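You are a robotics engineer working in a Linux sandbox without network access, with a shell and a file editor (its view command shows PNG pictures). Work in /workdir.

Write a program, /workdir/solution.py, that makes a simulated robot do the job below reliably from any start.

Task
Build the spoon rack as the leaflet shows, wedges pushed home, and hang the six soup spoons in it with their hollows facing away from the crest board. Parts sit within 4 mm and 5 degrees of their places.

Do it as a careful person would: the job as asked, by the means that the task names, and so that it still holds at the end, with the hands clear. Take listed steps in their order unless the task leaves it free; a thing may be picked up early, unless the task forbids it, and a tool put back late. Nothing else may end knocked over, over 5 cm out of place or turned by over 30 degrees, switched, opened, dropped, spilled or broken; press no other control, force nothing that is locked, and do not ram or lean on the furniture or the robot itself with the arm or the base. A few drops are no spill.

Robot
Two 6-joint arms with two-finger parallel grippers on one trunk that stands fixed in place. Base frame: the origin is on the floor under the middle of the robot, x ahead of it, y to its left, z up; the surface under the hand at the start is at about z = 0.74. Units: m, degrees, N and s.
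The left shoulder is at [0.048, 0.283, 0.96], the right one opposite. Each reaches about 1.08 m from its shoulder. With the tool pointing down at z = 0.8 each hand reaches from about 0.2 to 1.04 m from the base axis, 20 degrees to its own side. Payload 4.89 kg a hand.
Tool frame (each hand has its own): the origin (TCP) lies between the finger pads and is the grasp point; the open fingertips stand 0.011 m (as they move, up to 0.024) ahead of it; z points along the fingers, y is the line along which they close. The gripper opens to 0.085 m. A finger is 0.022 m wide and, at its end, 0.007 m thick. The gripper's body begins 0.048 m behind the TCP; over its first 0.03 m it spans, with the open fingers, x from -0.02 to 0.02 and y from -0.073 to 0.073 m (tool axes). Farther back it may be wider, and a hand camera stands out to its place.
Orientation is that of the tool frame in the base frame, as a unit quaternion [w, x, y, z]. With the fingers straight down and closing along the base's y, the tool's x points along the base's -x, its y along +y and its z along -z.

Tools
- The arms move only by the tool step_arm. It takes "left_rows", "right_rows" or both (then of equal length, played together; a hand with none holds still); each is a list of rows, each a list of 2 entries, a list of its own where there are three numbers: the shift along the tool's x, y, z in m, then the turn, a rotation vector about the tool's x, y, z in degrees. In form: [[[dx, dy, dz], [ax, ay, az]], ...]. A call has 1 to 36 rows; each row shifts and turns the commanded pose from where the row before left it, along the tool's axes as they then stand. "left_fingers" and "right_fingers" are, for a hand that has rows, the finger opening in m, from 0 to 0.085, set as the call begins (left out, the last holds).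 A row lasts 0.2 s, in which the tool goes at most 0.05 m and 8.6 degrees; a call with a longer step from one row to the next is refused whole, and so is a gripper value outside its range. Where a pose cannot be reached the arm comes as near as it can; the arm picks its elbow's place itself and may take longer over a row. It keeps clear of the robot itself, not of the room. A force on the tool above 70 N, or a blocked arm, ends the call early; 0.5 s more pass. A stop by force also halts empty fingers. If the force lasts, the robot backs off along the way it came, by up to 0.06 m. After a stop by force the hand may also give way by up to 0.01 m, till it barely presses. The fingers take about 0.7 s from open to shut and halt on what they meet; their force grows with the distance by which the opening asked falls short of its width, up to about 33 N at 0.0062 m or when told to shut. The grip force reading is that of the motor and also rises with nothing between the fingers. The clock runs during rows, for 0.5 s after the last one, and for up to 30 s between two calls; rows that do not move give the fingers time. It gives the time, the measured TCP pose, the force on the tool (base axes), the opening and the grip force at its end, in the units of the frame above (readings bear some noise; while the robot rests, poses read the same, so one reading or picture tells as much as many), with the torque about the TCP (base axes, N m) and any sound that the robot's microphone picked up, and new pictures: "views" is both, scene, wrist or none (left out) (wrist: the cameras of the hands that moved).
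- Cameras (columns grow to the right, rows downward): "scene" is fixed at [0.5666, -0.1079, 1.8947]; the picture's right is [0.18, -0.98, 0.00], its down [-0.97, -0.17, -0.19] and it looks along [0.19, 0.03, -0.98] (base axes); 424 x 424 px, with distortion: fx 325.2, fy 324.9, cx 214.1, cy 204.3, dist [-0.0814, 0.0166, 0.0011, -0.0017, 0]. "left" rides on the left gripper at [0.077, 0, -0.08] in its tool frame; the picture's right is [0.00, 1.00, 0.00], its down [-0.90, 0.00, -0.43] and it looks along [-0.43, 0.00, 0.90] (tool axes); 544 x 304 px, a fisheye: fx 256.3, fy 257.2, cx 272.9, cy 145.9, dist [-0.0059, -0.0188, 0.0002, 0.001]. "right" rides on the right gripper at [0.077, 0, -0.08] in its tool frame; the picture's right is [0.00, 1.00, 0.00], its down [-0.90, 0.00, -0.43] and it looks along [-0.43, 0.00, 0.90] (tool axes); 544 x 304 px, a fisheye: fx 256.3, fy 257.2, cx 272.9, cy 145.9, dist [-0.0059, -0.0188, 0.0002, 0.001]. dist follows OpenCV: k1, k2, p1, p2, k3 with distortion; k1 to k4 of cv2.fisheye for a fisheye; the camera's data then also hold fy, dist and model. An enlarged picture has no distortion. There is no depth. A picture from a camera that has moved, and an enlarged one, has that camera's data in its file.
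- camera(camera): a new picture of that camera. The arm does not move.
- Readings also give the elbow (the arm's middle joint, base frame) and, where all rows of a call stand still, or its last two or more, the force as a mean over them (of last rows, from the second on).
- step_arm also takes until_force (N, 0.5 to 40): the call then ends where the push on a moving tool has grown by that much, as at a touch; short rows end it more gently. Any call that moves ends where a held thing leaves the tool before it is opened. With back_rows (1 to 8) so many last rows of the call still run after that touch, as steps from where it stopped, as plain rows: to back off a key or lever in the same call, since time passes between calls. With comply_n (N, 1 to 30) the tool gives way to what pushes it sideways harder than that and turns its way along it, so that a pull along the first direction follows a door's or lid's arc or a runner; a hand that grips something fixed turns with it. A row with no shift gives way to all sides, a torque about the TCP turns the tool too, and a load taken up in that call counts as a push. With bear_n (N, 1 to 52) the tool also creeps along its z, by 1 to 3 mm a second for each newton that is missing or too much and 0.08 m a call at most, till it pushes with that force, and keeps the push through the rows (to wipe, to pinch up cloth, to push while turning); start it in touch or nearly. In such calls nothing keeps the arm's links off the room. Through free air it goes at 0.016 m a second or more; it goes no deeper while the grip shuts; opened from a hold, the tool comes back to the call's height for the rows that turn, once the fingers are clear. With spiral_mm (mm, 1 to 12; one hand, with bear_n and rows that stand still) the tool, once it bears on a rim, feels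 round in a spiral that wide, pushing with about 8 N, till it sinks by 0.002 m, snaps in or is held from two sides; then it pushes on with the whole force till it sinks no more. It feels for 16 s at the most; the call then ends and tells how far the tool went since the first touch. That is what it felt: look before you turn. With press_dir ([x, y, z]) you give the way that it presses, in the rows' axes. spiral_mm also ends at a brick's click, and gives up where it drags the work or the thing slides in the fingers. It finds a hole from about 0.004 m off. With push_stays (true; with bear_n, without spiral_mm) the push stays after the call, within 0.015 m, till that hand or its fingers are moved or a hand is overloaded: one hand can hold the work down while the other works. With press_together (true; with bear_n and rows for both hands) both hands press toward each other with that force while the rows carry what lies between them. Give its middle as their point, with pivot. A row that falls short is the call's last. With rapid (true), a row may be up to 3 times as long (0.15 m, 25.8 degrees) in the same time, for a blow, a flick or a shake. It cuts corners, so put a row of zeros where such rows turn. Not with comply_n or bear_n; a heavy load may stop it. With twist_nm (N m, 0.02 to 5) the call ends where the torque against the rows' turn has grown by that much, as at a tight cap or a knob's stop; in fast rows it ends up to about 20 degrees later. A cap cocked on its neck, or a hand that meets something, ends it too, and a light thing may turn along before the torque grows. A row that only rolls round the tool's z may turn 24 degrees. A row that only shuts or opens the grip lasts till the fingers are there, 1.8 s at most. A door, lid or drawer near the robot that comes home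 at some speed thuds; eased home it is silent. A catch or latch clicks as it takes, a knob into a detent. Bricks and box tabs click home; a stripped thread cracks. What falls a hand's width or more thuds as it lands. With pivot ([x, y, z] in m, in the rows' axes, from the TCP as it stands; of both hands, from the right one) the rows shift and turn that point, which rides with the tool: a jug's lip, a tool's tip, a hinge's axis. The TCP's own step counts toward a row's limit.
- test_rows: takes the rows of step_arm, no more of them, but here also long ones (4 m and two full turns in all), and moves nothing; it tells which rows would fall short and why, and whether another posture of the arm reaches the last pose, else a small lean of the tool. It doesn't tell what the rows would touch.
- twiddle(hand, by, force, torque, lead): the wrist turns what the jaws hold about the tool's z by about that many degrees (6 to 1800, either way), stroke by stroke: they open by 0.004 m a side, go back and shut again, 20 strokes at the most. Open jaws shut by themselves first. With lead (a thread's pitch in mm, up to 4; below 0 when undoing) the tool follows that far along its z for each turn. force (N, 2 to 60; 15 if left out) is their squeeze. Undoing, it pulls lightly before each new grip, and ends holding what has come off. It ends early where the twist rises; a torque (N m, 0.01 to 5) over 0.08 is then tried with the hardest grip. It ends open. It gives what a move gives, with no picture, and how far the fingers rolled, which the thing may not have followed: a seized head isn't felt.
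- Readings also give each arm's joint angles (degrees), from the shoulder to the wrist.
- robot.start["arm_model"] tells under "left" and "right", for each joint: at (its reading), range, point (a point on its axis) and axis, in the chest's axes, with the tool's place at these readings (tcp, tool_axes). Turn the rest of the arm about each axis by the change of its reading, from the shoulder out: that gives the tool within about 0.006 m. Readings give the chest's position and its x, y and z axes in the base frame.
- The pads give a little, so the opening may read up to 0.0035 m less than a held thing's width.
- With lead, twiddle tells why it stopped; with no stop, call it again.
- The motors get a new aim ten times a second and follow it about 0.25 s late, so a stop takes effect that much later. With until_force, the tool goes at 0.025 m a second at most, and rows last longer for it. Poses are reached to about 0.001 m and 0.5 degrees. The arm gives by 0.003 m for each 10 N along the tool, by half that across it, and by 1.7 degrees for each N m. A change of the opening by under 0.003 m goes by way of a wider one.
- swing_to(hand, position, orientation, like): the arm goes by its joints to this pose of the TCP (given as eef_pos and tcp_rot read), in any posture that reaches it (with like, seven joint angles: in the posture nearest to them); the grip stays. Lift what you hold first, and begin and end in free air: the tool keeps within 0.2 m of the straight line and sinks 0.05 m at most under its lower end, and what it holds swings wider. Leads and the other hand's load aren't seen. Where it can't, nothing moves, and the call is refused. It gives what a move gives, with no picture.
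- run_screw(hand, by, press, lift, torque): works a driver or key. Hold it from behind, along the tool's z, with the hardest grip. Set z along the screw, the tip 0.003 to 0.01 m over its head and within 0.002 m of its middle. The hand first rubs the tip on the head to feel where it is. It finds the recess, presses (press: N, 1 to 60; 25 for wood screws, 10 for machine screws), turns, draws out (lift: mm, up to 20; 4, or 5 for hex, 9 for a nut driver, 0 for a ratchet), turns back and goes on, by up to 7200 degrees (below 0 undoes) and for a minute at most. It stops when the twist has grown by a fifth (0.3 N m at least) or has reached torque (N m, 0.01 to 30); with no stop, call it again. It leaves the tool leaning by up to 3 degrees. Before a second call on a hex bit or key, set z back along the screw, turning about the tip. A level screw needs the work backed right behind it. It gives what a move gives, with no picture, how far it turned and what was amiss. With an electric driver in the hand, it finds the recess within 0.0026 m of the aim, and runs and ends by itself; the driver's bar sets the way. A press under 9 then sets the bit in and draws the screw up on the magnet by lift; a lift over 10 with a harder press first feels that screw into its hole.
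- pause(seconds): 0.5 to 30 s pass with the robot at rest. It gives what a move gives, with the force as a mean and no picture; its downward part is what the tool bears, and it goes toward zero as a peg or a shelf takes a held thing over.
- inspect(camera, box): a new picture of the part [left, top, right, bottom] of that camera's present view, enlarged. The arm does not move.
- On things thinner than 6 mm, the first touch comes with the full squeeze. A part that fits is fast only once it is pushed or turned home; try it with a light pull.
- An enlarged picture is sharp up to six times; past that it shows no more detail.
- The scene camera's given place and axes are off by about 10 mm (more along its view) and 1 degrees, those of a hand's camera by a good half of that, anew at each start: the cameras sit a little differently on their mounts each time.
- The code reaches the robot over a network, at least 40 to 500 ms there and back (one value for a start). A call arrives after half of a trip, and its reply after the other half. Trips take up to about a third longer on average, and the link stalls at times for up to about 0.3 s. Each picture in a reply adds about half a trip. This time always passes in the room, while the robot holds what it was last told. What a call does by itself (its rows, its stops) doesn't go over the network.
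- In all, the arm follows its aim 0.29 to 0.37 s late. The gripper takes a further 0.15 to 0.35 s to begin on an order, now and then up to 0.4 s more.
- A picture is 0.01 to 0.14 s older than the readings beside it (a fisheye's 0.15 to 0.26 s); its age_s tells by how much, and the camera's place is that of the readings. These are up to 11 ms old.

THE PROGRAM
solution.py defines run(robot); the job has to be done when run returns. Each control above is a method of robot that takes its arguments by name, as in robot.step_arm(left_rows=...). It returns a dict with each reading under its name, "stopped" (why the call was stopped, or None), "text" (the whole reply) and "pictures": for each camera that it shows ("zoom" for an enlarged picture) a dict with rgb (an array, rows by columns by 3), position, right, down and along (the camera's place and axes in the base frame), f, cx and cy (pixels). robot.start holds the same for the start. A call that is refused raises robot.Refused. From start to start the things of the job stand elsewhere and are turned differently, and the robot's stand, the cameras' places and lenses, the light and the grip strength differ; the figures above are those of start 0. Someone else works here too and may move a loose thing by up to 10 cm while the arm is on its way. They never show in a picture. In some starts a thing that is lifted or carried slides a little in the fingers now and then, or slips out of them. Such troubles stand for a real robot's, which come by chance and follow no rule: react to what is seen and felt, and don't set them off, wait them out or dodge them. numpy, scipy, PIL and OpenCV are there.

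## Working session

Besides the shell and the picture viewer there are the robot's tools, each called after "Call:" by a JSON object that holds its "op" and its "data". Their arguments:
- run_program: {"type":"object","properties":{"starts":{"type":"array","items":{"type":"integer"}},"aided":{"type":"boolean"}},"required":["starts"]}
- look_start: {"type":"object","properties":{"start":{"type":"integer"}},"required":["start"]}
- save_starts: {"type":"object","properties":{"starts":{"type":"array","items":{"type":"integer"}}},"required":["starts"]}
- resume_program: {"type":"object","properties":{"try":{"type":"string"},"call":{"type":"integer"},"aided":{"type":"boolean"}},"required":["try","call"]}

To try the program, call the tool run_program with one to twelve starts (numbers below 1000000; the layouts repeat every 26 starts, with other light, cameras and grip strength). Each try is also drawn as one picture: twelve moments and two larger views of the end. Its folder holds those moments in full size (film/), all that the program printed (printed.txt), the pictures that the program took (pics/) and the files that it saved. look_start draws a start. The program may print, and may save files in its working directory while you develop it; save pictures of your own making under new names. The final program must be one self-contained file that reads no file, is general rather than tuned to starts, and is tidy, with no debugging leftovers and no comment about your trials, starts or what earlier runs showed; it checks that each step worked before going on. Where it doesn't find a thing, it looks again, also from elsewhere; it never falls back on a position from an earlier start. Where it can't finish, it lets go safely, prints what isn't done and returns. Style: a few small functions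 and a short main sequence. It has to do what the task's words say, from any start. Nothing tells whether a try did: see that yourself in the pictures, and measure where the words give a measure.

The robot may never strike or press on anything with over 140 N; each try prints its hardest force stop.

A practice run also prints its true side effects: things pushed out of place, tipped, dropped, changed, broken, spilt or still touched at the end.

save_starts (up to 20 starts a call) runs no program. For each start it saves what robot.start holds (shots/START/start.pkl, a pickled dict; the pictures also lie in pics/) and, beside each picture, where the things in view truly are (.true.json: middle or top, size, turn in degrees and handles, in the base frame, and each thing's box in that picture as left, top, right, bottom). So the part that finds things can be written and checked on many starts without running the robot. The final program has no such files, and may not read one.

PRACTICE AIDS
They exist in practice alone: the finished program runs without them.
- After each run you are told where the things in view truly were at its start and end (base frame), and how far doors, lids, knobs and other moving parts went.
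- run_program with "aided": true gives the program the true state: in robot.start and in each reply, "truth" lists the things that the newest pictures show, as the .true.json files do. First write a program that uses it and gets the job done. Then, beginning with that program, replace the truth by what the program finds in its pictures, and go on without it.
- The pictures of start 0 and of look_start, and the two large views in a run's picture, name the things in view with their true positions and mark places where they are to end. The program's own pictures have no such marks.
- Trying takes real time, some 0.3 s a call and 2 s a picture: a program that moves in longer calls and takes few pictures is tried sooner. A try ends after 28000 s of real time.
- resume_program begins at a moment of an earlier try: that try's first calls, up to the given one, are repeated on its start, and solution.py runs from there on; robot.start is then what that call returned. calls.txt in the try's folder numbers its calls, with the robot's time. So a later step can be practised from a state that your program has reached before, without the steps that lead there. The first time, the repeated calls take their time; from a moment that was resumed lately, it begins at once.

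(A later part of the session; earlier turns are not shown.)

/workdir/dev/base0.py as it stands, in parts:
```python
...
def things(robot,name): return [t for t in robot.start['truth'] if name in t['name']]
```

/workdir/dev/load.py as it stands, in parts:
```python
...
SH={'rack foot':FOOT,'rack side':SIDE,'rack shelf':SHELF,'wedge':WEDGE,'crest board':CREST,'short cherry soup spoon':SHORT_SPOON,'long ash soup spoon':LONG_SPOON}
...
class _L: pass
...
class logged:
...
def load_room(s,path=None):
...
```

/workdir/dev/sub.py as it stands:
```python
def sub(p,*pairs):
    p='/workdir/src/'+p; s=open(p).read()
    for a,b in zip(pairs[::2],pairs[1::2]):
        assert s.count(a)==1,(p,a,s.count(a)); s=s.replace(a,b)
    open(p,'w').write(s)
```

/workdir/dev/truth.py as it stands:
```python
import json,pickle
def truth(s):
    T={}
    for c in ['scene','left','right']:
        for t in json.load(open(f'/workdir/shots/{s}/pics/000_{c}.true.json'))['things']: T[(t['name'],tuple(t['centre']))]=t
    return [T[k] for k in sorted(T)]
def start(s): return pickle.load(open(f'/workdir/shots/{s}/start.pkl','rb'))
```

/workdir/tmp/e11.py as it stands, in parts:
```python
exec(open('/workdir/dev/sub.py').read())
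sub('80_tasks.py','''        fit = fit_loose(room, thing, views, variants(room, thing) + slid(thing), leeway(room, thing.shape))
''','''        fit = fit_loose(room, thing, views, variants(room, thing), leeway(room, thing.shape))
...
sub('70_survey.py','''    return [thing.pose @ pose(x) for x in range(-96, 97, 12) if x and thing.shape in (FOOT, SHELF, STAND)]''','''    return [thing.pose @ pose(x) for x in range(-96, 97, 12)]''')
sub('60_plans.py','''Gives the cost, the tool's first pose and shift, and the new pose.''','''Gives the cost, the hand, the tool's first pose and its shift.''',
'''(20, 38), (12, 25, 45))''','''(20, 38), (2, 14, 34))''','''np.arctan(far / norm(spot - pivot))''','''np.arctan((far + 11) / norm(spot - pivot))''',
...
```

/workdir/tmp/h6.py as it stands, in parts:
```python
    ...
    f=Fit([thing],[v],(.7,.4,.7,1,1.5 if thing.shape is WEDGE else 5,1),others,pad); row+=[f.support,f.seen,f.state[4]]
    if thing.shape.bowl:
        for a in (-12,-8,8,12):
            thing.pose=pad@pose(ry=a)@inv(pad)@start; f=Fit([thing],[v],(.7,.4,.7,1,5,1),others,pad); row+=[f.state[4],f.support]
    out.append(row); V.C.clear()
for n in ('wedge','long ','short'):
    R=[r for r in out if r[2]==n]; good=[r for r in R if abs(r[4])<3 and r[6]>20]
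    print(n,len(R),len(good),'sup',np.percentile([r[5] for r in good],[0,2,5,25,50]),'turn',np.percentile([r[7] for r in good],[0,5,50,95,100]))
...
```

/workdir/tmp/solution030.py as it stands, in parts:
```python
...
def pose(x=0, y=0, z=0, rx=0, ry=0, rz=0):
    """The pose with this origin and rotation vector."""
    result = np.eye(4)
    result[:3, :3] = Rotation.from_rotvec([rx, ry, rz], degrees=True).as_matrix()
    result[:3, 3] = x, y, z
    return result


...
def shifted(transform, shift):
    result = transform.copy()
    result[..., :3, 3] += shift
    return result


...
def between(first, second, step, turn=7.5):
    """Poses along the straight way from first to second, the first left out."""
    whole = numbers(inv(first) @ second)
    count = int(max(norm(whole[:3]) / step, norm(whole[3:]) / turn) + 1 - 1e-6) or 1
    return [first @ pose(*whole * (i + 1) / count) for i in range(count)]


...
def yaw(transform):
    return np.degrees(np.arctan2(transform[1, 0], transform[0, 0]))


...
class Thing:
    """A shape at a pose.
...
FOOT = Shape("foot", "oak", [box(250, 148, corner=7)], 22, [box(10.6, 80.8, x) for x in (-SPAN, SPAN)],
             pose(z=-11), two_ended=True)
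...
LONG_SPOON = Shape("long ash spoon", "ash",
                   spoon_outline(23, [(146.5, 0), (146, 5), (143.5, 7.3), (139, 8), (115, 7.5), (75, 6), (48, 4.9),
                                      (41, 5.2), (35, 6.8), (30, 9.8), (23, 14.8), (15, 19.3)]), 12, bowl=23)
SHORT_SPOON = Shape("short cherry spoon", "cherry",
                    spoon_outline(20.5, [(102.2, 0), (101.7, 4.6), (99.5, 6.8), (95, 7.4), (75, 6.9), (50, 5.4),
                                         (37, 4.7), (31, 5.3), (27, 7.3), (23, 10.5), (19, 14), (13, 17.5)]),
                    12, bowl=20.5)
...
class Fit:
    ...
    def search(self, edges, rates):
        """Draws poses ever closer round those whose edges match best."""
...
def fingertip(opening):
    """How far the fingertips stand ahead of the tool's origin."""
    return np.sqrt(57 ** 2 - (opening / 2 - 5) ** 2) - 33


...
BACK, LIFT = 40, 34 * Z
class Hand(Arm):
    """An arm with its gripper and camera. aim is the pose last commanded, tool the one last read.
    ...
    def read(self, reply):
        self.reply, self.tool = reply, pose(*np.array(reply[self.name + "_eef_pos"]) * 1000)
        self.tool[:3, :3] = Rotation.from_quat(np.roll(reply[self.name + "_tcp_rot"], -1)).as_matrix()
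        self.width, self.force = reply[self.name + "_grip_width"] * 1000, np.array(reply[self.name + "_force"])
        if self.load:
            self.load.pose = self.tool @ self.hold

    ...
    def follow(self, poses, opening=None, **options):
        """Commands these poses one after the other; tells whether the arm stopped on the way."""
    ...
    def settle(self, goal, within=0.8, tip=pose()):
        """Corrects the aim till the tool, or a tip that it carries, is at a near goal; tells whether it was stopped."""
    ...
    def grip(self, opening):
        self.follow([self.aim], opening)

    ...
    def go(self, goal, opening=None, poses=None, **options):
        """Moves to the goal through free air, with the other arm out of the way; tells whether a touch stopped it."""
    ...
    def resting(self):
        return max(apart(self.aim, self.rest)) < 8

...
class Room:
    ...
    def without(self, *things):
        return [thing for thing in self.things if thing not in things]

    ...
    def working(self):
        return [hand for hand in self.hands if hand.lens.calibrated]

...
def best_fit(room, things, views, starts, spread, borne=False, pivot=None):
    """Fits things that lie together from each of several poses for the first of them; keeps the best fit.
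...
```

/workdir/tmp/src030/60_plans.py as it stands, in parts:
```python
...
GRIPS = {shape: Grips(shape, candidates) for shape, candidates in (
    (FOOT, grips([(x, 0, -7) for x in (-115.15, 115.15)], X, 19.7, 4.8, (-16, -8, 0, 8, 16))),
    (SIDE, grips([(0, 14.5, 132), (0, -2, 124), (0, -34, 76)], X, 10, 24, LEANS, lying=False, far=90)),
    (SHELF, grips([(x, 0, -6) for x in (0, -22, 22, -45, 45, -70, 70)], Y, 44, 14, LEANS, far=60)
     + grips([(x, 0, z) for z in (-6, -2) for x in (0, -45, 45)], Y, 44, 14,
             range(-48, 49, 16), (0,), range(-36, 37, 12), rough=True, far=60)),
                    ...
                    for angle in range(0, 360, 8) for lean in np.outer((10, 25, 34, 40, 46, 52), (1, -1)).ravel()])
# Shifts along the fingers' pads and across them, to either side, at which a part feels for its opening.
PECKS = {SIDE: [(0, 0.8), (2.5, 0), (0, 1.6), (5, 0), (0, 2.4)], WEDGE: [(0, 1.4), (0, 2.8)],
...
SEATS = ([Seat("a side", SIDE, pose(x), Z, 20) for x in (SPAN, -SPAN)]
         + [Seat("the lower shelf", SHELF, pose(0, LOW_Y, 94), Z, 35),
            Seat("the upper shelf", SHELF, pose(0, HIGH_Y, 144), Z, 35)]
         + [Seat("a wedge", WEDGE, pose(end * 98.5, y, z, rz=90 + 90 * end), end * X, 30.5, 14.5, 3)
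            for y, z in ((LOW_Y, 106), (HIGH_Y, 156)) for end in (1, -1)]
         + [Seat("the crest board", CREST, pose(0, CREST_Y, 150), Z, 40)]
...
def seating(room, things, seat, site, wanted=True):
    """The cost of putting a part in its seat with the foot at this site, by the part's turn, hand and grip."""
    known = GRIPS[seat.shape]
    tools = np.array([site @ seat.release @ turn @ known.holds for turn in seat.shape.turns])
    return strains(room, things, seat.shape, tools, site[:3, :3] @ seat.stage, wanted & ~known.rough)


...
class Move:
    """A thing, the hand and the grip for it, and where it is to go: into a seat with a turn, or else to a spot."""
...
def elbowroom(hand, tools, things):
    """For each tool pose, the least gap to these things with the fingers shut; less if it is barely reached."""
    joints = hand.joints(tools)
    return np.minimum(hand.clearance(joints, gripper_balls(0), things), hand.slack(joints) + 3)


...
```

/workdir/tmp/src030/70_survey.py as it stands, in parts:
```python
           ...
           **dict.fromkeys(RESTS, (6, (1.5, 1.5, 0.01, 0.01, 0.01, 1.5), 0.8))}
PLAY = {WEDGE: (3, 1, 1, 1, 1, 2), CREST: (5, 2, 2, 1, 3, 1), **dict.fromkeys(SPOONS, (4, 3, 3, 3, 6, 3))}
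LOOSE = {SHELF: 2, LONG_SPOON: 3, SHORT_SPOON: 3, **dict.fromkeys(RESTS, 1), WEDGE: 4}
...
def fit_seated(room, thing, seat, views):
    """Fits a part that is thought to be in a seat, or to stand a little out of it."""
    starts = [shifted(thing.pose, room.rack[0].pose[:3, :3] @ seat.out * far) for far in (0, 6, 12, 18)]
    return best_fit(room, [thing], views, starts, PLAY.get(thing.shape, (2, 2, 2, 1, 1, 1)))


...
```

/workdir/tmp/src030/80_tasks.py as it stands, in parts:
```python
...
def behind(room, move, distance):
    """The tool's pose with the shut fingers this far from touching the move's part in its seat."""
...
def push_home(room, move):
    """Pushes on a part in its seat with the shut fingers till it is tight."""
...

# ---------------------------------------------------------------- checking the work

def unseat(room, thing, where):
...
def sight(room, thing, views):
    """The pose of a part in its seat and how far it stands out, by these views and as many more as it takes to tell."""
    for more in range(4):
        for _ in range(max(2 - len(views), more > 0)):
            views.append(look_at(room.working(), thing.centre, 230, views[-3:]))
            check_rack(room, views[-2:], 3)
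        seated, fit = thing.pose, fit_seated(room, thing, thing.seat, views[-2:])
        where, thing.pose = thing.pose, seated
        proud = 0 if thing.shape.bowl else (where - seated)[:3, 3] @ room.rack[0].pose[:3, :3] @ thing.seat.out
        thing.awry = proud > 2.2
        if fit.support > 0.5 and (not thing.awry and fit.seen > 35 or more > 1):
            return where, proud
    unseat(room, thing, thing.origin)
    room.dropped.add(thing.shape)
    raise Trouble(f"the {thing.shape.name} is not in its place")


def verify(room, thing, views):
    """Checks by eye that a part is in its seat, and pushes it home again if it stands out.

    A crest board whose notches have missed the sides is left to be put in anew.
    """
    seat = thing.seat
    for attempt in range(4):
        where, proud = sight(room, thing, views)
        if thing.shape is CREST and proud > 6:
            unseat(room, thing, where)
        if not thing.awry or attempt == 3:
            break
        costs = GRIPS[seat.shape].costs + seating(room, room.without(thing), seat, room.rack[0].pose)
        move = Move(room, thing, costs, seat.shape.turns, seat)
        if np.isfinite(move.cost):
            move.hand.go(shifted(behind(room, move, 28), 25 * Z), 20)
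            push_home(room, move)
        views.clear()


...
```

```bash
cd /workdir && grep -n "def logged" -A8 dev/load.py; grep -n "def pictured" -A14 dev/load.py; grep -n "def load_room" -A16 dev/load.py; grep -n "def best_fit" -A16 src/*.py; grep -n "class Fit" -A28 src/30_vision.py
```

```text
67:def load_room(s,path=None):
68-    D=pickle.load(open(path or f'/workdir/tmp/room{s}.pkl','rb')); room=Room(Fake(s)); room.bench,room.length,room.wall=D['bench'],D['length'],-30
69-    room.layers=[blanket(265)]
70-    for hand in room.hands: hand.withdraw(); hand.lens.calibrated=not(s in(1,16) and hand.name=='right')
71-    room.wall=30; room.things=[Thing(NAMES[n],p) for n,p in D['things']]
72-    room.rack=[t for t in room.things if t.shape is FOOT]; room.stock=[t for t in room.things if t.shape in (STAND,SIDE,CREST)]
73-    room.layers=[blanket(130,room.length),(Field(D['clutter'],CORNER,CELL),11)]
74-    for t,k in zip(room.things,D.get('seats',[])):
75-        if k is not None: t.seat=SEATS[k]; room.rack.append(t)
76-    return room
77-def blame(room,hand,tool,opening,skip):
78-    j=hand.joints(tool); sl=hand.slack(j)
79-    if sl<2: return -100+sl,'reach j%d'%np.argmin(np.minimum(j-LIMITS[:,0],LIMITS[:,1]-j))+'=%.0f'%j[np.argmin(np.minimum(j-LIMITS[:,0],LIMITS[:,1]-j))]
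80-    b=np.r_[hand.chain(j)[1],placed(tool,gripper_balls(opening))]; loc=carry(inv(room.bench),b[:,:3]); c={'bench':loc[:,2],'wall':loc[:,1]+room.wall}
81-    for k,(f,h) in enumerate(room.layers): c['layer%d'%k]=extruded(f(loc),loc[:,2]-h)
82-    for k,t in enumerate(room.things):
83-        if t not in skip: c[t.shape.name+str(k)]=t.distance(b[:,:3])
src/70_survey.py:89:def best_fit(room, things, views, starts, spread, borne=False, pivot=None):
src/70_survey.py-90-    """Fits things that lie together from each of several poses for the first of them; keeps the best fit.
src/70_survey.py-91-
src/70_survey.py-92-    A fit's merit is its support; with borne, it is less if the fit leaves the thing afloat or sunk.
src/70_survey.py-93-    """
src/70_survey.py-94-    parts, fits = [inv(things[0].pose) @ thing.pose for thing in things], []
src/70_survey.py-95-    for start in starts:
src/70_survey.py-96-        for thing, part in zip(things, parts):
src/70_survey.py-97-            thing.pose = start @ part
src/70_survey.py-98-        fits.append(Fit(things, views, spread, room.things, pivot))
src/70_survey.py-99-        fits[-1].merit = fits[-1].support - (0.04 * max(abs(afloat(room, things[0])) - 1.5, 0) if borne else 0)
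src/70_survey.py-100-    best = max(fits, key=lambda fit: fit.merit)
src/70_survey.py-101-    best.place(best.state)
src/70_survey.py-102-    return best
src/70_survey.py-103-
src/70_survey.py-104-
src/70_survey.py-105-def nearest(views, thing, count):
168:class Fit:
169-    """Moves things as one piece, about and along the axes of a pivot, till their edges lie on those in the views.
170-
171-    Afterwards support is the share of the edges found, seen their length in samples, and motion what was done.
172-    """
173-
174-    def __init__(self, things, views, spread, others=(), pivot=None):
175-        self.things, self.views, self.spread = things, views, np.array(spread, float)
176-        self.others = [other for other in others if other not in things]
177-        self.pivot = things[0].pose @ pose(*things[0].shape.centre) if pivot is None else pivot
178-        self.start, self.state = [thing.pose for thing in things], np.zeros(6)
179-        self.motion, self.support, self.seen = np.eye(4), 0, 0
180-        edges, rates = self.observe(2)
181-        if len(rates) < 12:
182-            return
183-        reach = np.clip(np.percentile(norm(rates * self.spread, axis=1), 80) * 2.5, 4, 60)
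184-        self.search(*self.observe(np.ceil(reach)))
185-        for reach in (5, 3, 2.5, 2.5):
186-            self.refine(*self.observe(reach), reach / 4)
187-
188-    def moved(self, state):
189-        return self.pivot @ pose(*state) @ inv(self.pivot)
190-
191-    def place(self, state):
192-        self.state, self.motion = state, self.moved(state)
193-        for thing, start in zip(self.things, self.start):
194-            thing.pose = self.motion @ start
195-
196-    def observe(self, reach):
```

```bash
cd /workdir && sed -n 1,66p dev/load.py | cut -c1-260; sed -n '84,$p' dev/load.py | grep -n "^def\|exec"; grep -n "def logged" -A7 dev/*.py;  grep -n "def pictured" -A7 dev/*.py
```

```text
import glob,sys
sys.path.insert(0,'/workdir/dev')
for _f in sorted(glob.glob('/workdir/src/*.py')): exec(compile(open(_f).read(),_f,'exec'))
from truth import *
from PIL import Image
import time
np.set_printoptions(precision=2,suppress=True,linewidth=170)
SH={'rack foot':FOOT,'rack side':SIDE,'rack shelf':SHELF,'wedge':WEDGE,'crest board':CREST,'short cherry soup spoon':SHORT_SPOON,'long ash soup spoon':LONG_SPOON}
def true_things(T):
    out=[]
    for t in T:
        s=SH[t['name']]; c=np.array(t['centre'])*1000
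        a=t['yaw']+(180 if s in(WEDGE,LONG_SPOON,SHORT_SPOON) else 0)
        th=Thing(s,pose(*c,rz=a)@pose(*-s.centre)); th.tilt=t['tilt']; out.append(th)
    return out
def draw(view,things,others=(),scale=1,colour=(255,0,255)):
    im=cv2.resize(view.picture['rgb'],None,fx=scale,fy=scale,interpolation=cv2.INTER_CUBIC)
    for t in things:
        e=Edges(view,[t],[o for o in list(things)+list(others) if o is not t],2)
        for p in e.pixels: cv2.circle(im,tuple(np.rint(((p+.5)*scale-.5)*16).astype(int)),10,colour,-1,cv2.LINE_AA,4)
    return im
def montage(ims,cols,out='/workdir/tmp/a.png'):
    w=max(i.shape[1] for i in ims); rows=[]
    for k in range(0,len(ims),cols):
        h=max(i.shape[0] for i in ims[k:k+cols]); r=np.zeros((h,w*cols,3),np.uint8)
        for j,i in enumerate(ims[k:k+cols]): r[:i.shape[0],j*w:j*w+i.shape[1]]=i
        rows.append(r)
    Image.fromarray(np.vstack(rows)).save(out)
import pickle
NAMES={s.name:s for s in (FOOT,SIDE,SHELF,WEDGE,CREST,LONG_SPOON,SHORT_SPOON,STAND)}
NAMES.update({s.name+"%d"%s.high[1]:s for s in UNDERLAYS})
class _L: pass
def records(run):
    f=open(glob.glob(f'/workdir/runs/{run}/log.pkl')[0],'rb'); R=[]
    while True:
        try: R.append(pickle.load(f))
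        except Exception: break
    if 'views' in R[0]: return R[0]['views']
    V=[r for r in R if 'picture' in r]
    for r in R:
        if 'index' in r: V[r['index']].setdefault('fitted',[]).extend(r['fitted'])
    return V
class logged:
    def __init__(self,run): self.R=records(run); self.C={}
    def __len__(self): return len(self.R)
    def __getitem__(self,i):
        if isinstance(i,slice): return [self[k] for k in range(len(self.R))[i]]
        if i not in self.C:
            v=self.R[i]; l=_L(); l.bench=v['bench']; l.error=v['error']; p=dict(v['picture'])
            if p['rgb'].ndim<3: p['rgb']=cv2.imdecode(p['rgb'],1)
            w=View(p,l,v['tcp'],gripper_balls(v['width'])[:-4]) if v['hand']!='scene' else View(p,l)
            w.things=[Thing(NAMES[n],p) for n,p in v['poses'] if n in NAMES]; w.truth=v['truth']; w.hand=v['hand']; w.fitted=[Thing(NAMES[n],p) for n,p in v.get('fitted',[])]; w.load=v.get('load'); w.index=i; w.frame=v.get('frame'); self.C[i]=w
        return self.C[i]
def survey_log(run, calibrated=True):
    D=pickle.load(open(glob.glob(f'/workdir/runs/{run}/log.pkl')[0],'rb')); lenses={}; V=[]
    for v in D['views']:
        if v['hand'] not in lenses:
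            l=lenses[v['hand']]=_L(); l.bench=v['bench']; l.true=[w['error'] for w in D['views'] if w['hand']==v['hand']][-1]
            l.error=l.true.copy() if calibrated else np.zeros(7)
        w=View(v['picture'],lenses[v['hand']],v['tcp'],gripper_balls(v['width'])[:-4]); w.hand=v['hand']; w.truth=v['truth']; w.index=len(V)
        w.things=[Thing(NAMES[n],p) for n,p in v['poses'] if n in NAMES]; V.append(w)
    room=Room.__new__(Room); room.things=[]; room.layers=[]; room.hands=[]; room.bench=D['bench']
    return room,V
S12=[0,1,2,3,5,6,7,8,13,15,16,22]
exec(open('/workdir/dev/fake.py').read())
NAMES[LEAFLET.name]=LEAFLET
6:def why(room,shape,place,lift,skip,top=3):
13:def gname(g): return 'w%.0f at%s lean%.0f tw%.0f b%d'%(g.width,(g.hold[:3,3]+g.hold[:3,2]*fingertip(g.width)).round().astype(int),tilt(g.hold@pose(rx=180)),abs(numbers(g.pose@inv(g.hold))[5]),g.bank)
14:def topview(room,extra=()):
21:def tilt(transform):
38:def replay_survey(run,s):
48:def listing(room): return ' '.join('%s%s%.0f'%(t.shape.name[:5],t.centre.round().astype(int),yaw(t.pose)) for t in room.things if not t.seat)
```

```bash
cd /workdir && export OMP_NUM_THREADS=1 OPENBLAS_NUM_THREADS=1 && cat > tmp/x4.py <<'E'
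exec(open('/workdir/dev/load.py').read())
import re
R=[]
for s in (154,155,156,160,161,162,164,165):
    V=logged(f'029_start{s}'); on=False; jobs=[]; k={}
    for l in open(f'runs/029_start{s}/log.txt'):
        if l.startswith(' - ') or l.startswith('=='): on='verify' in l and 'spoon' in l; n=0
        m=re.search(r'fit .*? \[([\d, ]+)\] sup',l)
        if m:
            idx=eval('['+m[1]+']')
            if on and 'spoon' in l:
                if n%4==0: jobs.append(tuple(idx))
                n+=1
    for idx in dict.fromkeys(jobs):
        views=[V[i] for i in idx]; v=views[-1]
        site=[t for t in v.things+v.fitted if t.shape is FOOT][-1].pose
        room=_L(); old=[t for t in v.things if t.shape is FOOT][0].pose
        room.things=[Thing(t.shape,site@inv(old)@t.pose) for t in v.things]
        done=set()
        for f in v.fitted:
            if not f.shape.bowl: continue
            t=min((t for t in room.things if t.shape is f.shape),key=lambda t:norm(t.centre-f.centre))
            if id(t) in done: continue
            done.add(id(t)); T=[x for x in v.truth if SH.get(x['name']) is t.shape and norm(np.array(x['centre'])*1000-t.centre)<10]
            if not T: continue
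            true=(90-T[0]['tilt'])*np.sin(np.radians(T[0]['yaw']-yaw(site))) if T[0]['tilt']<89 else 90-T[0]['tilt']
            seated=t.pose; row=[t.shape is LONG_SPOON,true]; c=t.shape.centre
            for starts,spread in (([shifted(seated,Z*far) for far in (0,6,12,18)],(4,3,3,3,6,3)),
                                  ([seated@pose(*c,ry=-a)@pose(*-c) for a in (0,5,10,15)],(4,3,3,3,6,3)),
                                  ([seated@pose(*c,ry=-a)@pose(*-c) for a in (0,5,10,15)],(1,1,1,3,3,3))):
                fit=best_fit(room,[t],views,starts,spread); row+=[np.degrees(np.arcsin(-t.pose[:3,0]@site[:3,1]))-true,fit.support,fit.seen]; t.pose=seated
            R.append(row)
R=np.array(R)
for k in (0,1):
    r=R[R[:,0]==k]
    for j in (2,5,8):
        ok=(r[:,j+1]>.5)&(r[:,j+2]>35); print(k,j,len(r),ok.sum(),'err pct',np.percentile(r[ok,j],(0,5,25,50,75,95,100)),'sup',np.percentile(r[:,j+1],(0,5,25,50)))
E
time python tmp/x4.py
```

```text
0 2 63 59 err pct [-12.24  -7.28  -2.06  -0.2    0.85   1.66   3.25] sup [0.53 0.58 0.64 0.7 ]
0 5 63 59 err pct [-4.02 -2.15 -0.44  0.43  0.98  2.01  4.7 ] sup [0.57 0.62 0.69 0.72]
0 8 63 58 err pct [-2.35 -0.81 -0.31  0.43  0.98  2.1   4.19] sup [0.52 0.57 0.66 0.71]
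1 2 75 75 err pct [-4.15 -1.47 -0.53 -0.01  0.74  2.31  4.98] sup [0.52 0.56 0.67 0.72]
1 5 75 73 err pct [-2.64 -1.18 -0.36  0.22  0.96  2.39  5.49] sup [0.48 0.56 0.64 0.72]
1 8 75 74 err pct [-2.14 -1.22 -0.5   0.04  0.67  2.49  5.2 ] sup [0.5  0.56 0.63 0.71]
real	1m29.731s
user	1m28.221s
sys	0m0.424s
```

```bash
cd /workdir && export OMP_NUM_THREADS=1 OPENBLAS_NUM_THREADS=1 && cat > tmp/e12.py <<'E'
exec(open('/workdir/dev/sub.py').read())
sub('70_survey.py','(4, 3, 3, 3, 6, 3))}','(2, 2, 2, 3, 4, 3))}',
'''    """Fits a part that is thought to be in a seat, or to stand a little out of it."""
    starts = [shifted(thing.pose, room.rack[0].pose[:3, :3] @ seat.out * far) for far in (0, 6, 12, 18)]
''','''    """Fits a part that is thought to be in a seat; a spoon may lean there, and another part may stand out."""
    if thing.shape.bowl:
        middle = thing.shape.centre
        starts = [thing.pose @ pose(*middle, ry=-lean) @ pose(*-middle) for lean in (0, 3, 7, 11, 15)]
    else:
        starts = [shifted(thing.pose, room.rack[0].pose[:3, :3] @ seat.out * far) for far in (0, 6, 12, 18)]
''')
sub('60_plans.py','''# Shifts along the fingers' pads and across them''','''# Tool poses, in a hanging spoon's frame about its middle, at which the shut fingertips touch the front of its handle.
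PRODS = np.array([pose(lever, 0, 3, rx=180) @ pose(ry=dip) @ pose(11, 0, -fingertip(0), rz=spin)
                  for lever in (50, 40, 32, 26) for dip in (25, 35, 15, 45) for spin in (0, 180)])
# Shifts along the fingers' pads and across them''')
sub('80_tasks.py','''# ---------------------------------------------------------------- checking the work
''','''def straighten(room, spoon):
    """Pushes the handle of a leaning spoon back under its shelf with the shut fingers, till it hangs plumb."""
    tools = spoon.pose @ pose(*spoon.shape.centre) @ PRODS
    ways = np.array([tools @ pose(z=-short) for short in (BACK, 22, 5, 0)])
    for index, hand in itertools.product(range(len(tools)), sorted(room.working(), key=Hand.resting)):
        if (elbowroom(hand, ways[:, index], room.without(spoon)) > (7, 5, 5, 5)).all():
            hand.grip(0)
            hand.go(ways[0, index])
            for tool in ways[1:, index]:
                if hand.settle(tool, 0.8, pose(z=24)):
                    break
            hand.follow(between(hand.aim, ways[0, index], 8))
            return


# ---------------------------------------------------------------- checking the work
''',
'''    """The pose of a part in its seat and how far it stands out, by these views and as many more as it takes to tell."""
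''','''    """The pose of a part in its seat and how far it stands out, by these views and as many more as it takes to tell.

    Of a spoon it is the handle that may stand out, to the front.
    """
''',
'''        proud = 0 if thing.shape.bowl else (where - seated)[:3, 3] @ room.rack[0].pose[:3, :3] @ thing.seat.out
''','''        offset = room.rack[0].pose[:3, :3].T @ (where - seated)[:3]
        proud = -42 * offset[1, 0] if thing.shape.bowl else offset[:, 3] @ thing.seat.out
''',
'''        costs = GRIPS[seat.shape].costs + seating(room, room.without(thing), seat, room.rack[0].pose)
        move = Move(room, thing, costs, seat.shape.turns, seat)
        if np.isfinite(move.cost):
            move.hand.go(shifted(behind(room, move, 28), 25 * Z), 20)
            push_home(room, move)
        views.clear()
''','''        if thing.shape.bowl:
            straighten(room, thing)
        else:
            push_again(room, thing)
        views.clear()
''',
'''    seat = thing.seat
    for attempt in range(4):
''','''    for attempt in range(4):
''',
'''def straighten(room, spoon):''','''def push_again(room, thing):
    """Goes to a part that stands out of its seat and pushes it home."""
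    costs = GRIPS[thing.shape].costs + seating(room, room.without(thing), thing.seat, room.rack[0].pose)
    move = Move(room, thing, costs, thing.shape.turns, thing.seat)
    if np.isfinite(move.cost):
        move.hand.go(shifted(behind(room, move, 28), 25 * Z), 20)
        push_home(room, move)


def straighten(room, spoon):''',
'and pushes it home again if it stands out.','and pushes it right if it stands out.')
E
python tmp/e12.py; awk 'length>120' src/*.py; cat > tmp/x5.py <<'E'
exec(open('/workdir/dev/load.py').read())
print(SHORT_SPOON.centre,LONG_SPOON.centre)
for s,site in ((166,(846,-42,-92)),(168,(825,29,-83)),(169,(659,-571,-134)),(172,(596,615,-34)),(173,(837,-2,-80)),(174,(843,-88,-94)),(176,(867,-52,-92)),(177,(869,-16,-88)),(171,(844,16,-83))):
    room=load_room(s%26); site=pose(*site[:2],762,rz=site[2]); room.rack[0].pose=site
    room.things=[t for t in room.things if t.shape not in {x.shape for x in SEATS}]; out=[]
    for seat in SEATS:
        t=Thing(seat.shape,site@seat.pose); t.seat=seat; room.things.append(t); room.rack.append(t)
        if t.shape.bowl:
            tools=t.pose@pose(*t.shape.centre)@PRODS; ways=np.array([tools@pose(z=-z) for z in (BACK,22,5,0)])
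            G=[(elbowroom(h,ways,room.without(t))-np.array((7,5,5,5))[:,None]).min(0) for h in room.working()]
            k=np.argmax(np.max(G,0)>0); out.append('%d:l%d d%d s%d g%.0f'%((np.max(G,0)>0).sum(),(50,40,32,26)[k//8],(25,35,15,45)[k//2%4],k%2,np.max(G,0)[k]+5))
            t0=time.time()
            try: straighten(room,t)
            except Trouble as e: out.append(str(e))
            out[-1]+=' %.0fs'%(time.time()-t0)
            for h in room.hands:
                if not h.resting(): h.go(h.rest)
    print(s,' | '.join(out),flush=True)
E
time timeout 500 python tmp/x5.py
```

```text
[40.1  0.   0. ] [61.  0.  0.]
166 2:l26 d35 s0 g5 0s | 2:l26 d35 s0 g5 0s | 4:l26 d25 s0 g6 0s | 15:l50 d25 s1 g7 0s | 15:l50 d25 s1 g7 0s | 15:l50 d25 s1 g6 0s
168 2:l26 d35 s0 g5 0s | 2:l26 d35 s0 g5 0s | 4:l26 d25 s0 g6 0s | 15:l50 d25 s1 g9 0s | 15:l50 d25 s1 g7 0s | 15:l50 d25 s1 g8 0s
169 2:l26 d35 s0 g5 0s | 2:l26 d35 s0 g5 0s | 4:l26 d25 s0 g6 0s | 11:l50 d35 s0 g7 0s | 15:l50 d25 s1 g8 0s | 15:l50 d25 s1 g6 0s
172 2:l26 d35 s0 g5 0s | 2:l26 d35 s0 g5 0s | 4:l26 d25 s0 g6 0s | 15:l50 d25 s1 g13 0s | 5:l50 d25 s1 g6 0s | 15:l50 d25 s1 g10 0s
173 2:l26 d35 s0 g5 0s | 2:l26 d35 s0 g5 0s | 4:l26 d25 s0 g6 0s | 15:l50 d25 s1 g12 0s | 15:l50 d25 s1 g9 0s | 15:l50 d25 s1 g10 0s
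174 2:l26 d35 s0 g5 0s | 2:l26 d35 s0 g5 0s | 4:l26 d25 s0 g6 0s | 15:l50 d25 s1 g7 0s | 15:l50 d25 s1 g6 0s | 15:l50 d25 s1 g6 0s
176 2:l26 d35 s0 g5 0s | 2:l26 d35 s0 g5 0s | 4:l26 d25 s0 g6 0s | 15:l50 d25 s1 g7 0s | 15:l50 d25 s1 g6 0s | 15:l50 d25 s1 g6 0s
177 2:l26 d35 s0 g5 0s | 2:l26 d35 s0 g5 0s | 4:l26 d25 s0 g6 0s | 16:l50 d25 s0 g8 0s | 15:l50 d25 s1 g6 0s | 16:l50 d25 s0 g6 0s
171 2:l26 d35 s0 g5 0s | 2:l26 d35 s0 g5 0s | 4:l26 d25 s0 g6 0s | 16:l50 d25 s0 g9 0s | 15:l50 d25 s1 g7 0s | 16:l50 d25 s0 g6 0s
real	0m16.050s
user	0m15.180s
sys	0m0.236s
```

```bash
cd /workdir && export OMP_NUM_THREADS=1 OPENBLAS_NUM_THREADS=1 && sed -i 's/for lever in (50, 40, 32, 26) for dip in (25, 35, 15, 45) for spin/for lever in (50, 40, 24) for dip in (30, 20, 40) for spin/' src/60_plans.py && sed -i 's/> (7, 5, 5, 5)).all()/> (7, 4.5, 4.5, 4.5)).all()/' src/80_tasks.py && sed -i 's/(50,40,32,26)\[k\/\/8\],(25,35,15,45)\[k\/\/2%4\]/(50,40,24)[k\/\/6],(30,20,40)[k\/\/2%3]/; s/(7,5,5,5)/(7,4.5,4.5,4.5)/; s/\[k\]+5))/[k]+4.5))/; s/g%.0f/g%.1f/' tmp/x5.py && python tmp/x5.py && dev/build.sh dev/debug.py
```

```text
[40.1  0.   0. ] [61.  0.  0.]
166 2:l24 d30 s0 g5.8 0s | 2:l24 d30 s0 g5.8 0s | 3:l24 d30 s0 g5.8 0s | 10:l50 d30 s0 g16.2 0s | 10:l50 d30 s0 g16.3 0s | 9:l50 d30 s0 g16.4 0s
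168 2:l24 d30 s0 g5.8 0s | 2:l24 d30 s0 g5.8 0s | 4:l24 d30 s0 g5.8 0s | 10:l50 d30 s0 g16.1 0s | 10:l50 d30 s0 g16.2 0s | 10:l50 d30 s0 g16.4 0s
169 1:l24 d30 s0 g5.8 0s | 2:l24 d30 s0 g5.8 0s | 3:l24 d30 s0 g5.8 0s | 8:l50 d30 s0 g7.8 0s | 10:l50 d30 s0 g16.2 0s | 10:l50 d30 s0 g13.9 0s
172 2:l24 d30 s0 g5.8 0s | 2:l24 d30 s0 g5.8 0s | 4:l24 d30 s0 g5.8 0s | 10:l50 d30 s0 g16.1 0s | 2:l24 d20 s0 g5.8 0s | 10:l50 d30 s0 g10.8 0s
173 2:l24 d30 s0 g5.8 0s | 2:l24 d30 s0 g5.8 0s | 4:l24 d30 s0 g5.8 0s | 10:l50 d30 s0 g16.7 0s | 10:l50 d30 s0 g16.1 0s | 10:l50 d30 s0 g16.1 0s
174 2:l24 d30 s0 g5.8 0s | 2:l24 d30 s0 g5.8 0s | 3:l24 d30 s0 g5.8 0s | 10:l50 d30 s0 g17.1 0s | 10:l50 d30 s0 g16.1 0s | 9:l50 d30 s0 g17.1 0s
176 2:l24 d30 s0 g5.8 0s | 2:l24 d30 s0 g5.8 0s | 3:l24 d30 s0 g5.8 0s | 10:l50 d30 s0 g16.1 0s | 10:l50 d30 s0 g16.1 0s | 9:l50 d30 s0 g16.1 0s
177 2:l24 d30 s0 g5.8 0s | 2:l24 d30 s0 g5.8 0s | 3:l24 d30 s0 g5.8 0s | 10:l50 d30 s0 g17.5 0s | 9:l50 d30 s0 g16.5 0s | 10:l50 d30 s0 g17.5 0s
171 2:l24 d30 s0 g5.8 0s | 2:l24 d30 s0 g5.8 0s | 4:l24 d30 s0 g5.8 0s | 10:l50 d30 s0 g17.5 0s | 10:l50 d30 s0 g16.1 0s | 10:l50 d30 s0 g17.5 0s
2166 solution.py
```

Call:
{"op": "run_program", "data": {"starts": [178,179,180,181,183,185], "aided": true}}

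```text
start 178: the program ran to its end; ended at 1548 s after 659 calls; force stops 0; side effects: none; picture: runs/031_start178/film.png
truly, at the start (base frame, m): rack foot middle [0.943, -0.005, 0.751], turned -3.0 degrees; rack side middle [0.862, 0.146, 0.852], turned -121.0 degrees; rack side middle [0.903, 0.215, 0.852], turned -121.0 degrees; rack shelf middle [0.644, -0.074, 0.76], turned -90.0 degrees; wedge middle [0.723, 0.196, 0.746], turned 91.0 degrees; wedge middle [0.63, 0.116, 0.746], turned 5.0 degrees; rack shelf middle [0.736, 0.015, 0.759], turned -85.0 degrees; wedge middle [0.605, 0.057, 0.746], turned 72.0 degrees; wedge middle [0.764, 0.381, 0.746], turned -28.0 degrees; crest board middle [0.942, 0.285, 0.791], turned -31.0 degrees; short cherry soup spoon middle [0.889, -0.312, 0.76], turned 0.0 degrees; short cherry soup spoon middle [0.888, -0.186, 0.746], turned -10.0 degrees; short cherry soup spoon middle [0.899, -0.418, 0.76], turned -27.0 degrees; long ash soup spoon middle [0.699, -0.294, 0.757], turned 4.0 degrees; long ash soup spoon middle [0.717, -0.412, 0.76], turned -4.0 degrees; long ash soup spoon middle [0.716, -0.549, 0.751], turned 121.0 degrees
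truly, at the end (base frame, m): rack foot middle [0.862, -0.063, 0.751], turned 98.0 degrees; rack side middle [0.878, -0.162, 0.847], turned -82.0 degrees; rack side middle [0.849, 0.036, 0.847], turned -82.0 degrees; rack shelf middle [0.876, -0.061, 0.906], turned -82.0 degrees; wedge middle [0.808, 0.029, 0.868], turned 98.0 degrees; wedge middle [0.89, -0.159, 0.918], turned -81.0 degrees; rack shelf middle [0.821, -0.069, 0.856], turned -82.0 degrees; wedge middle [0.836, -0.167, 0.868], turned -81.0 degrees; wedge middle [0.861, 0.037, 0.918], turned 98.0 degrees; crest board middle [0.917, -0.056, 0.956], turned -82.0 degrees; short cherry soup spoon middle [0.814, -0.015, 0.86], turned 28.0 degrees; short cherry soup spoon middle [0.828, -0.124, 0.86], turned 46.0 degrees; short cherry soup spoon middle [0.82, -0.069, 0.86], turned 116.0 degrees; long ash soup spoon middle [0.882, -0.116, 0.906], turned 126.0 degrees; long ash soup spoon middle [0.865, -0.007, 0.906], turned 47.0 degrees; long ash soup spoon middle [0.876, -0.061, 0.906], turned 6.0 degrees
the rack is built and the spoons hang in it

start 179: the program ran to its end; ended at 1518 s after 620 calls; force stops 0; side effects: none; picture: runs/031_start179/film.png
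truly, at the start (base frame, m): rack foot middle [0.917, -0.109, 0.751], turned -75.0 degrees; rack side middle [0.996, 0.131, 0.852], turned -63.0 degrees; rack side middle [0.96, 0.203, 0.852], turned -63.0 degrees; rack shelf middle [0.694, -0.08, 0.76], turned -90.0 degrees; wedge middle [0.799, 0.117, 0.746], turned -155.0 degrees; wedge middle [0.837, 0.444, 0.746], turned -49.0 degrees; rack shelf middle [0.769, -0.08, 0.76], turned -90.0 degrees; wedge middle [0.732, 0.117, 0.746], turned 109.0 degrees; wedge middle [0.736, 0.342, 0.746], turned -113.0 degrees; crest board middle [0.921, 0.273, 0.791], turned 27.0 degrees; short cherry soup spoon middle [0.924, -0.365, 0.76], turned -3.0 degrees; short cherry soup spoon middle [0.758, -0.557, 0.746], turned 0.0 degrees; short cherry soup spoon middle [0.955, -0.558, 0.751], turned 89.0 degrees; long ash soup spoon middle [0.746, -0.303, 0.76], turned -2.0 degrees; long ash soup spoon middle [0.744, -0.381, 0.76], turned -2.0 degrees; long ash soup spoon middle [0.742, -0.459, 0.76], turned -2.0 degrees
truly, at the end (base frame, m): rack foot middle [0.886, -0.06, 0.751], turned -93.0 degrees; rack side middle [0.882, -0.16, 0.847], turned -93.0 degrees; rack side middle [0.894, 0.04, 0.847], turned -93.0 degrees; rack shelf middle [0.9, -0.061, 0.906], turned -94.0 degrees; wedge middle [0.84, -0.157, 0.869], turned -93.0 degrees; wedge middle [0.906, 0.038, 0.918], turned 88.0 degrees; rack shelf middle [0.847, -0.058, 0.856], turned -93.0 degrees; wedge middle [0.852, 0.041, 0.868], turned 86.0 degrees; wedge middle [0.894, -0.16, 0.918], turned -94.0 degrees; crest board middle [0.942, -0.063, 0.956], turned 86.0 degrees; short cherry soup spoon middle [0.849, -0.003, 0.86], turned -83.0 degrees; short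 cherry soup spoon middle [0.846, -0.058, 0.86], turned -1.0 degrees; short cherry soup spoon middle [0.844, -0.113, 0.86], turned 49.0 degrees; long ash soup spoon middle [0.895, -0.116, 0.906], turned 143.0 degrees; long ash soup spoon middle [0.902, -0.006, 0.906], turned -169.0 degrees; long ash soup spoon middle [0.898, -0.062, 0.906], turned 113.0 degrees
the rack is built and the spoons hang in it

start 180: the program ran to its end; ended at 1945 s after 746 calls; force stops 0; side effects: none; picture: runs/031_start180/film.png
truly, at the start (base frame, m): rack foot middle [0.869, -0.018, 0.751], turned -92.0 degrees; rack side middle [0.957, 0.17, 0.852], turned -86.0 degrees; rack side middle [0.952, 0.25, 0.852], turned -86.0 degrees; rack shelf middle [0.662, -0.058, 0.76], turned -95.0 degrees; wedge middle [0.726, 0.165, 0.746], turned -44.0 degrees; wedge middle [0.762, 0.477, 0.746], turned 80.0 degrees; rack shelf middle [0.737, -0.064, 0.76], turned -95.0 degrees; wedge middle [0.662, 0.146, 0.746], turned 62.0 degrees; wedge middle [0.767, 0.318, 0.746], turned -45.0 degrees; crest board middle [0.945, 0.329, 0.791], turned 4.0 degrees; short cherry soup spoon middle [0.923, -0.221, 0.757], turned 18.0 degrees; short cherry soup spoon middle [0.914, -0.328, 0.76], turned -5.0 degrees; short cherry soup spoon middle [0.936, -0.499, 0.746], turned 172.0 degrees; long ash soup spoon middle [0.708, -0.262, 0.76], turned 0.0 degrees; long ash soup spoon middle [0.698, -0.501, 0.746], turned -177.0 degrees; long ash soup spoon middle [0.7, -0.379, 0.76], turned 160.0 degrees
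truly, at the end (base frame, m): rack foot middle [0.868, -0.017, 0.751], turned -92.0 degrees; rack side middle [0.866, -0.117, 0.847], turned -92.0 degrees; rack side middle [0.874, 0.082, 0.847], turned -92.0 degrees; rack shelf middle [0.882, -0.018, 0.906], turned -92.0 degrees; wedge middle [0.878, -0.117, 0.918], turned -92.0 degrees; wedge middle [0.832, 0.083, 0.868], turned 88.0 degrees; rack shelf middle [0.828, -0.016, 0.856], turned -92.0 degrees; wedge middle [0.824, -0.115, 0.868], turned -92.0 degrees; wedge middle [0.886, 0.081, 0.918], turned 87.0 degrees; crest board middle [0.924, -0.019, 0.956], turned -92.0 degrees; short cherry soup spoon middle [0.829, 0.039, 0.861], turned 88.0 degrees; short cherry soup spoon middle [0.826, -0.071, 0.86], turned 54.0 degrees; short cherry soup spoon middle [0.827, -0.016, 0.86], turned 101.0 degrees; long ash soup spoon middle [0.877, -0.073, 0.906], turned 15.0 degrees; long ash soup spoon middle [0.88, -0.018, 0.906], turned -146.0 degrees; long ash soup spoon middle [0.884, 0.037, 0.906], turned 2.0 degrees
the rack is built and the spoons hang in it

start 181: the program ran to its end; ended at 2178 s after 900 calls; force stops 0; side effects: none; picture: runs/031_start181/film.png
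truly, at the start (base frame, m): rack foot middle [0.875, -0.021, 0.751], turned 90.0 degrees; rack side middle [0.912, 0.179, 0.852], turned -76.0 degrees; rack side middle [0.892, 0.257, 0.852], turned -76.0 degrees; rack shelf middle [0.648, -0.01, 0.76], turned -97.0 degrees; wedge middle [0.647, 0.116, 0.746], turned -53.0 degrees; wedge middle [0.747, 0.154, 0.746], turned -161.0 degrees; rack shelf middle [0.723, -0.019, 0.76], turned -97.0 degrees; wedge middle [0.751, 0.225, 0.746], turned -52.0 degrees; wedge middle [0.64, 0.188, 0.746], turned 140.0 degrees; crest board middle [0.871, 0.334, 0.791], turned 14.0 degrees; short cherry soup spoon middle [0.874, -0.237, 0.757], turned -65.0 degrees; short cherry soup spoon middle [0.892, -0.344, 0.76], turned -2.0 degrees; short cherry soup spoon middle [0.886, -0.477, 0.75], turned 102.0 degrees; long ash soup spoon middle [0.669, -0.221, 0.748], turned -5.0 degrees; long ash soup spoon middle [0.713, -0.346, 0.76], turned 3.0 degrees; long ash soup spoon middle [0.778, -0.474, 0.757], turned -105.0 degrees
truly, at the end (base frame, m): rack foot middle [0.873, -0.021, 0.751], turned 89.0 degrees; rack side middle [0.874, -0.121, 0.847], turned -91.0 degrees; rack side middle [0.877, 0.079, 0.847], turned -91.0 degrees; rack shelf middle [0.888, -0.021, 0.906], turned -91.0 degrees; wedge middle [0.886, -0.12, 0.918], turned -89.0 degrees; wedge middle [0.832, -0.12, 0.868], turned -91.0 degrees; rack shelf middle [0.834, -0.021, 0.856], turned -91.0 degrees; wedge middle [0.835, 0.079, 0.868], turned 89.0 degrees; wedge middle [0.889, 0.078, 0.918], turned 89.0 degrees; crest board middle [0.93, -0.021, 0.956], turned -91.0 degrees; short cherry soup spoon middle [0.832, -0.021, 0.86], turned -110.0 degrees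; short cherry soup spoon middle [0.833, -0.076, 0.86], turned -23.0 degrees; short cherry soup spoon middle [0.835, 0.034, 0.86], turned -12.0 degrees; long ash soup spoon middle [0.887, 0.034, 0.906], turned -163.0 degrees; long ash soup spoon middle [0.884, -0.076, 0.906], turned 12.0 degrees; long ash soup spoon middle [0.886, -0.021, 0.906], turned 12.0 degrees
the rack is built and the spoons hang in it

start 183: the program ran to its end; ended at 1553 s after 612 calls; force stops 0; side effects: none; picture: runs/031_start183/film.png
truly, at the start (base frame, m): rack foot middle [0.622, 0.591, 0.751], turned -33.0 degrees; rack side middle [0.416, 0.767, 0.852], turned -39.0 degrees; rack side middle [0.353, 0.817, 0.852], turned -39.0 degrees; rack shelf middle [0.456, 0.44, 0.76], turned -43.0 degrees; wedge middle [0.348, 0.588, 0.746], turned -111.0 degrees; wedge middle [0.677, 0.856, 0.746], turned 167.0 degrees; rack shelf middle [0.508, 0.495, 0.76], turned -43.0 degrees; wedge middle [0.545, 0.934, 0.746], turned 140.0 degrees; wedge middle [0.158, 0.813, 0.746], turned 68.0 degrees; crest board middle [0.289, 0.865, 0.791], turned 51.0 degrees; short cherry soup spoon middle [0.779, 0.479, 0.76], turned 45.0 degrees; short cherry soup spoon middle [0.834, 0.424, 0.76], turned 45.0 degrees; short cherry soup spoon middle [0.92, 0.305, 0.75], turned 119.0 degrees; long ash soup spoon middle [0.666, 0.342, 0.76], turned 48.0 degrees; long ash soup spoon middle [0.724, 0.29, 0.76], turned 48.0 degrees; long ash soup spoon middle [0.838, 0.232, 0.755], turned -65.0 degrees
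truly, at the end (base frame, m): rack foot middle [0.622, 0.591, 0.751], turned -33.0 degrees; rack side middle [0.707, 0.539, 0.847], turned -33.0 degrees; rack side middle [0.539, 0.646, 0.847], turned -33.0 degrees; rack shelf middle [0.63, 0.603, 0.906], turned -33.0 degrees; wedge middle [0.546, 0.656, 0.918], turned 147.0 degrees; wedge middle [0.684, 0.504, 0.868], turned -32.0 degrees; rack shelf middle [0.6, 0.557, 0.856], turned -33.0 degrees; wedge middle [0.516, 0.61, 0.868], turned 145.0 degrees; wedge middle [0.713, 0.549, 0.918], turned -32.0 degrees; crest board middle [0.652, 0.638, 0.956], turned -33.0 degrees; short cherry soup spoon middle [0.554, 0.588, 0.86], turned 11.0 degrees; short cherry soup spoon middle [0.646, 0.527, 0.861], turned -12.0 degrees; short cherry soup spoon middle [0.6, 0.557, 0.86], turned 91.0 degrees; long ash soup spoon middle [0.63, 0.604, 0.906], turned -3.0 degrees; long ash soup spoon middle [0.675, 0.573, 0.906], turned -134.0 degrees; long ash soup spoon middle [0.583, 0.632, 0.906], turned 176.0 degrees
the rack is built and the spoons hang in it

start 185: the program ran to its end; ended at 2070 s after 709 calls; force stops 0; side effects: none; picture: runs/031_start185/film.png
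truly, at the start (base frame, m): rack foot middle [0.844, -0.026, 0.751], turned -89.0 degrees; rack side middle [0.813, 0.168, 0.852], turned -105.0 degrees; rack side middle [0.833, 0.246, 0.852], turned -105.0 degrees; rack shelf middle [0.627, -0.044, 0.76], turned 97.0 degrees; wedge middle [0.709, 0.423, 0.746], turned 4.0 degrees; wedge middle [1.065, 0.081, 0.746], turned 69.0 degrees; rack shelf middle [0.714, -0.051, 0.76], turned -94.0 degrees; wedge middle [0.618, 0.263, 0.746], turned -69.0 degrees; wedge middle [0.715, 0.156, 0.746], turned -82.0 degrees; crest board middle [0.851, 0.324, 0.791], turned -15.0 degrees; short cherry soup spoon middle [0.902, -0.198, 0.746], turned 9.0 degrees; short cherry soup spoon middle [0.959, -0.311, 0.746], turned -81.0 degrees; short cherry soup spoon middle [0.729, -0.325, 0.755], turned -9.0 degrees; long ash soup spoon middle [0.676, -0.232, 0.759], turned 0.0 degrees; long ash soup spoon middle [0.818, -0.506, 0.746], turned -164.0 degrees; long ash soup spoon middle [0.708, -0.418, 0.76], turned 0.0 degrees
truly, at the end (base frame, m): rack foot middle [0.852, -0.075, 0.751], turned -82.0 degrees; rack side middle [0.869, -0.174, 0.847], turned -82.0 degrees; rack side middle [0.84, 0.024, 0.847], turned -82.0 degrees; rack shelf middle [0.866, -0.073, 0.906], turned 98.0 degrees; wedge middle [0.799, 0.017, 0.868], turned 99.0 degrees; wedge middle [0.852, 0.025, 0.918], turned 99.0 degrees; rack shelf middle [0.813, -0.081, 0.856], turned -82.0 degrees; wedge middle [0.827, -0.179, 0.868], turned -82.0 degrees; wedge middle [0.881, -0.171, 0.918], turned -82.0 degrees; crest board middle [0.908, -0.068, 0.956], turned -82.0 degrees; short cherry soup spoon middle [0.804, -0.027, 0.86], turned -157.0 degrees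; short cherry soup spoon middle [0.812, -0.081, 0.86], turned 77.0 degrees; short cherry soup spoon middle [0.821, -0.135, 0.861], turned 50.0 degrees; long ash soup spoon middle [0.872, -0.128, 0.906], turned 50.0 degrees; long ash soup spoon middle [0.864, -0.073, 0.906], turned -104.0 degrees; long ash soup spoon middle [0.856, -0.019, 0.906], turned 155.0 degrees
the rack is built and the spoons hang in it
```

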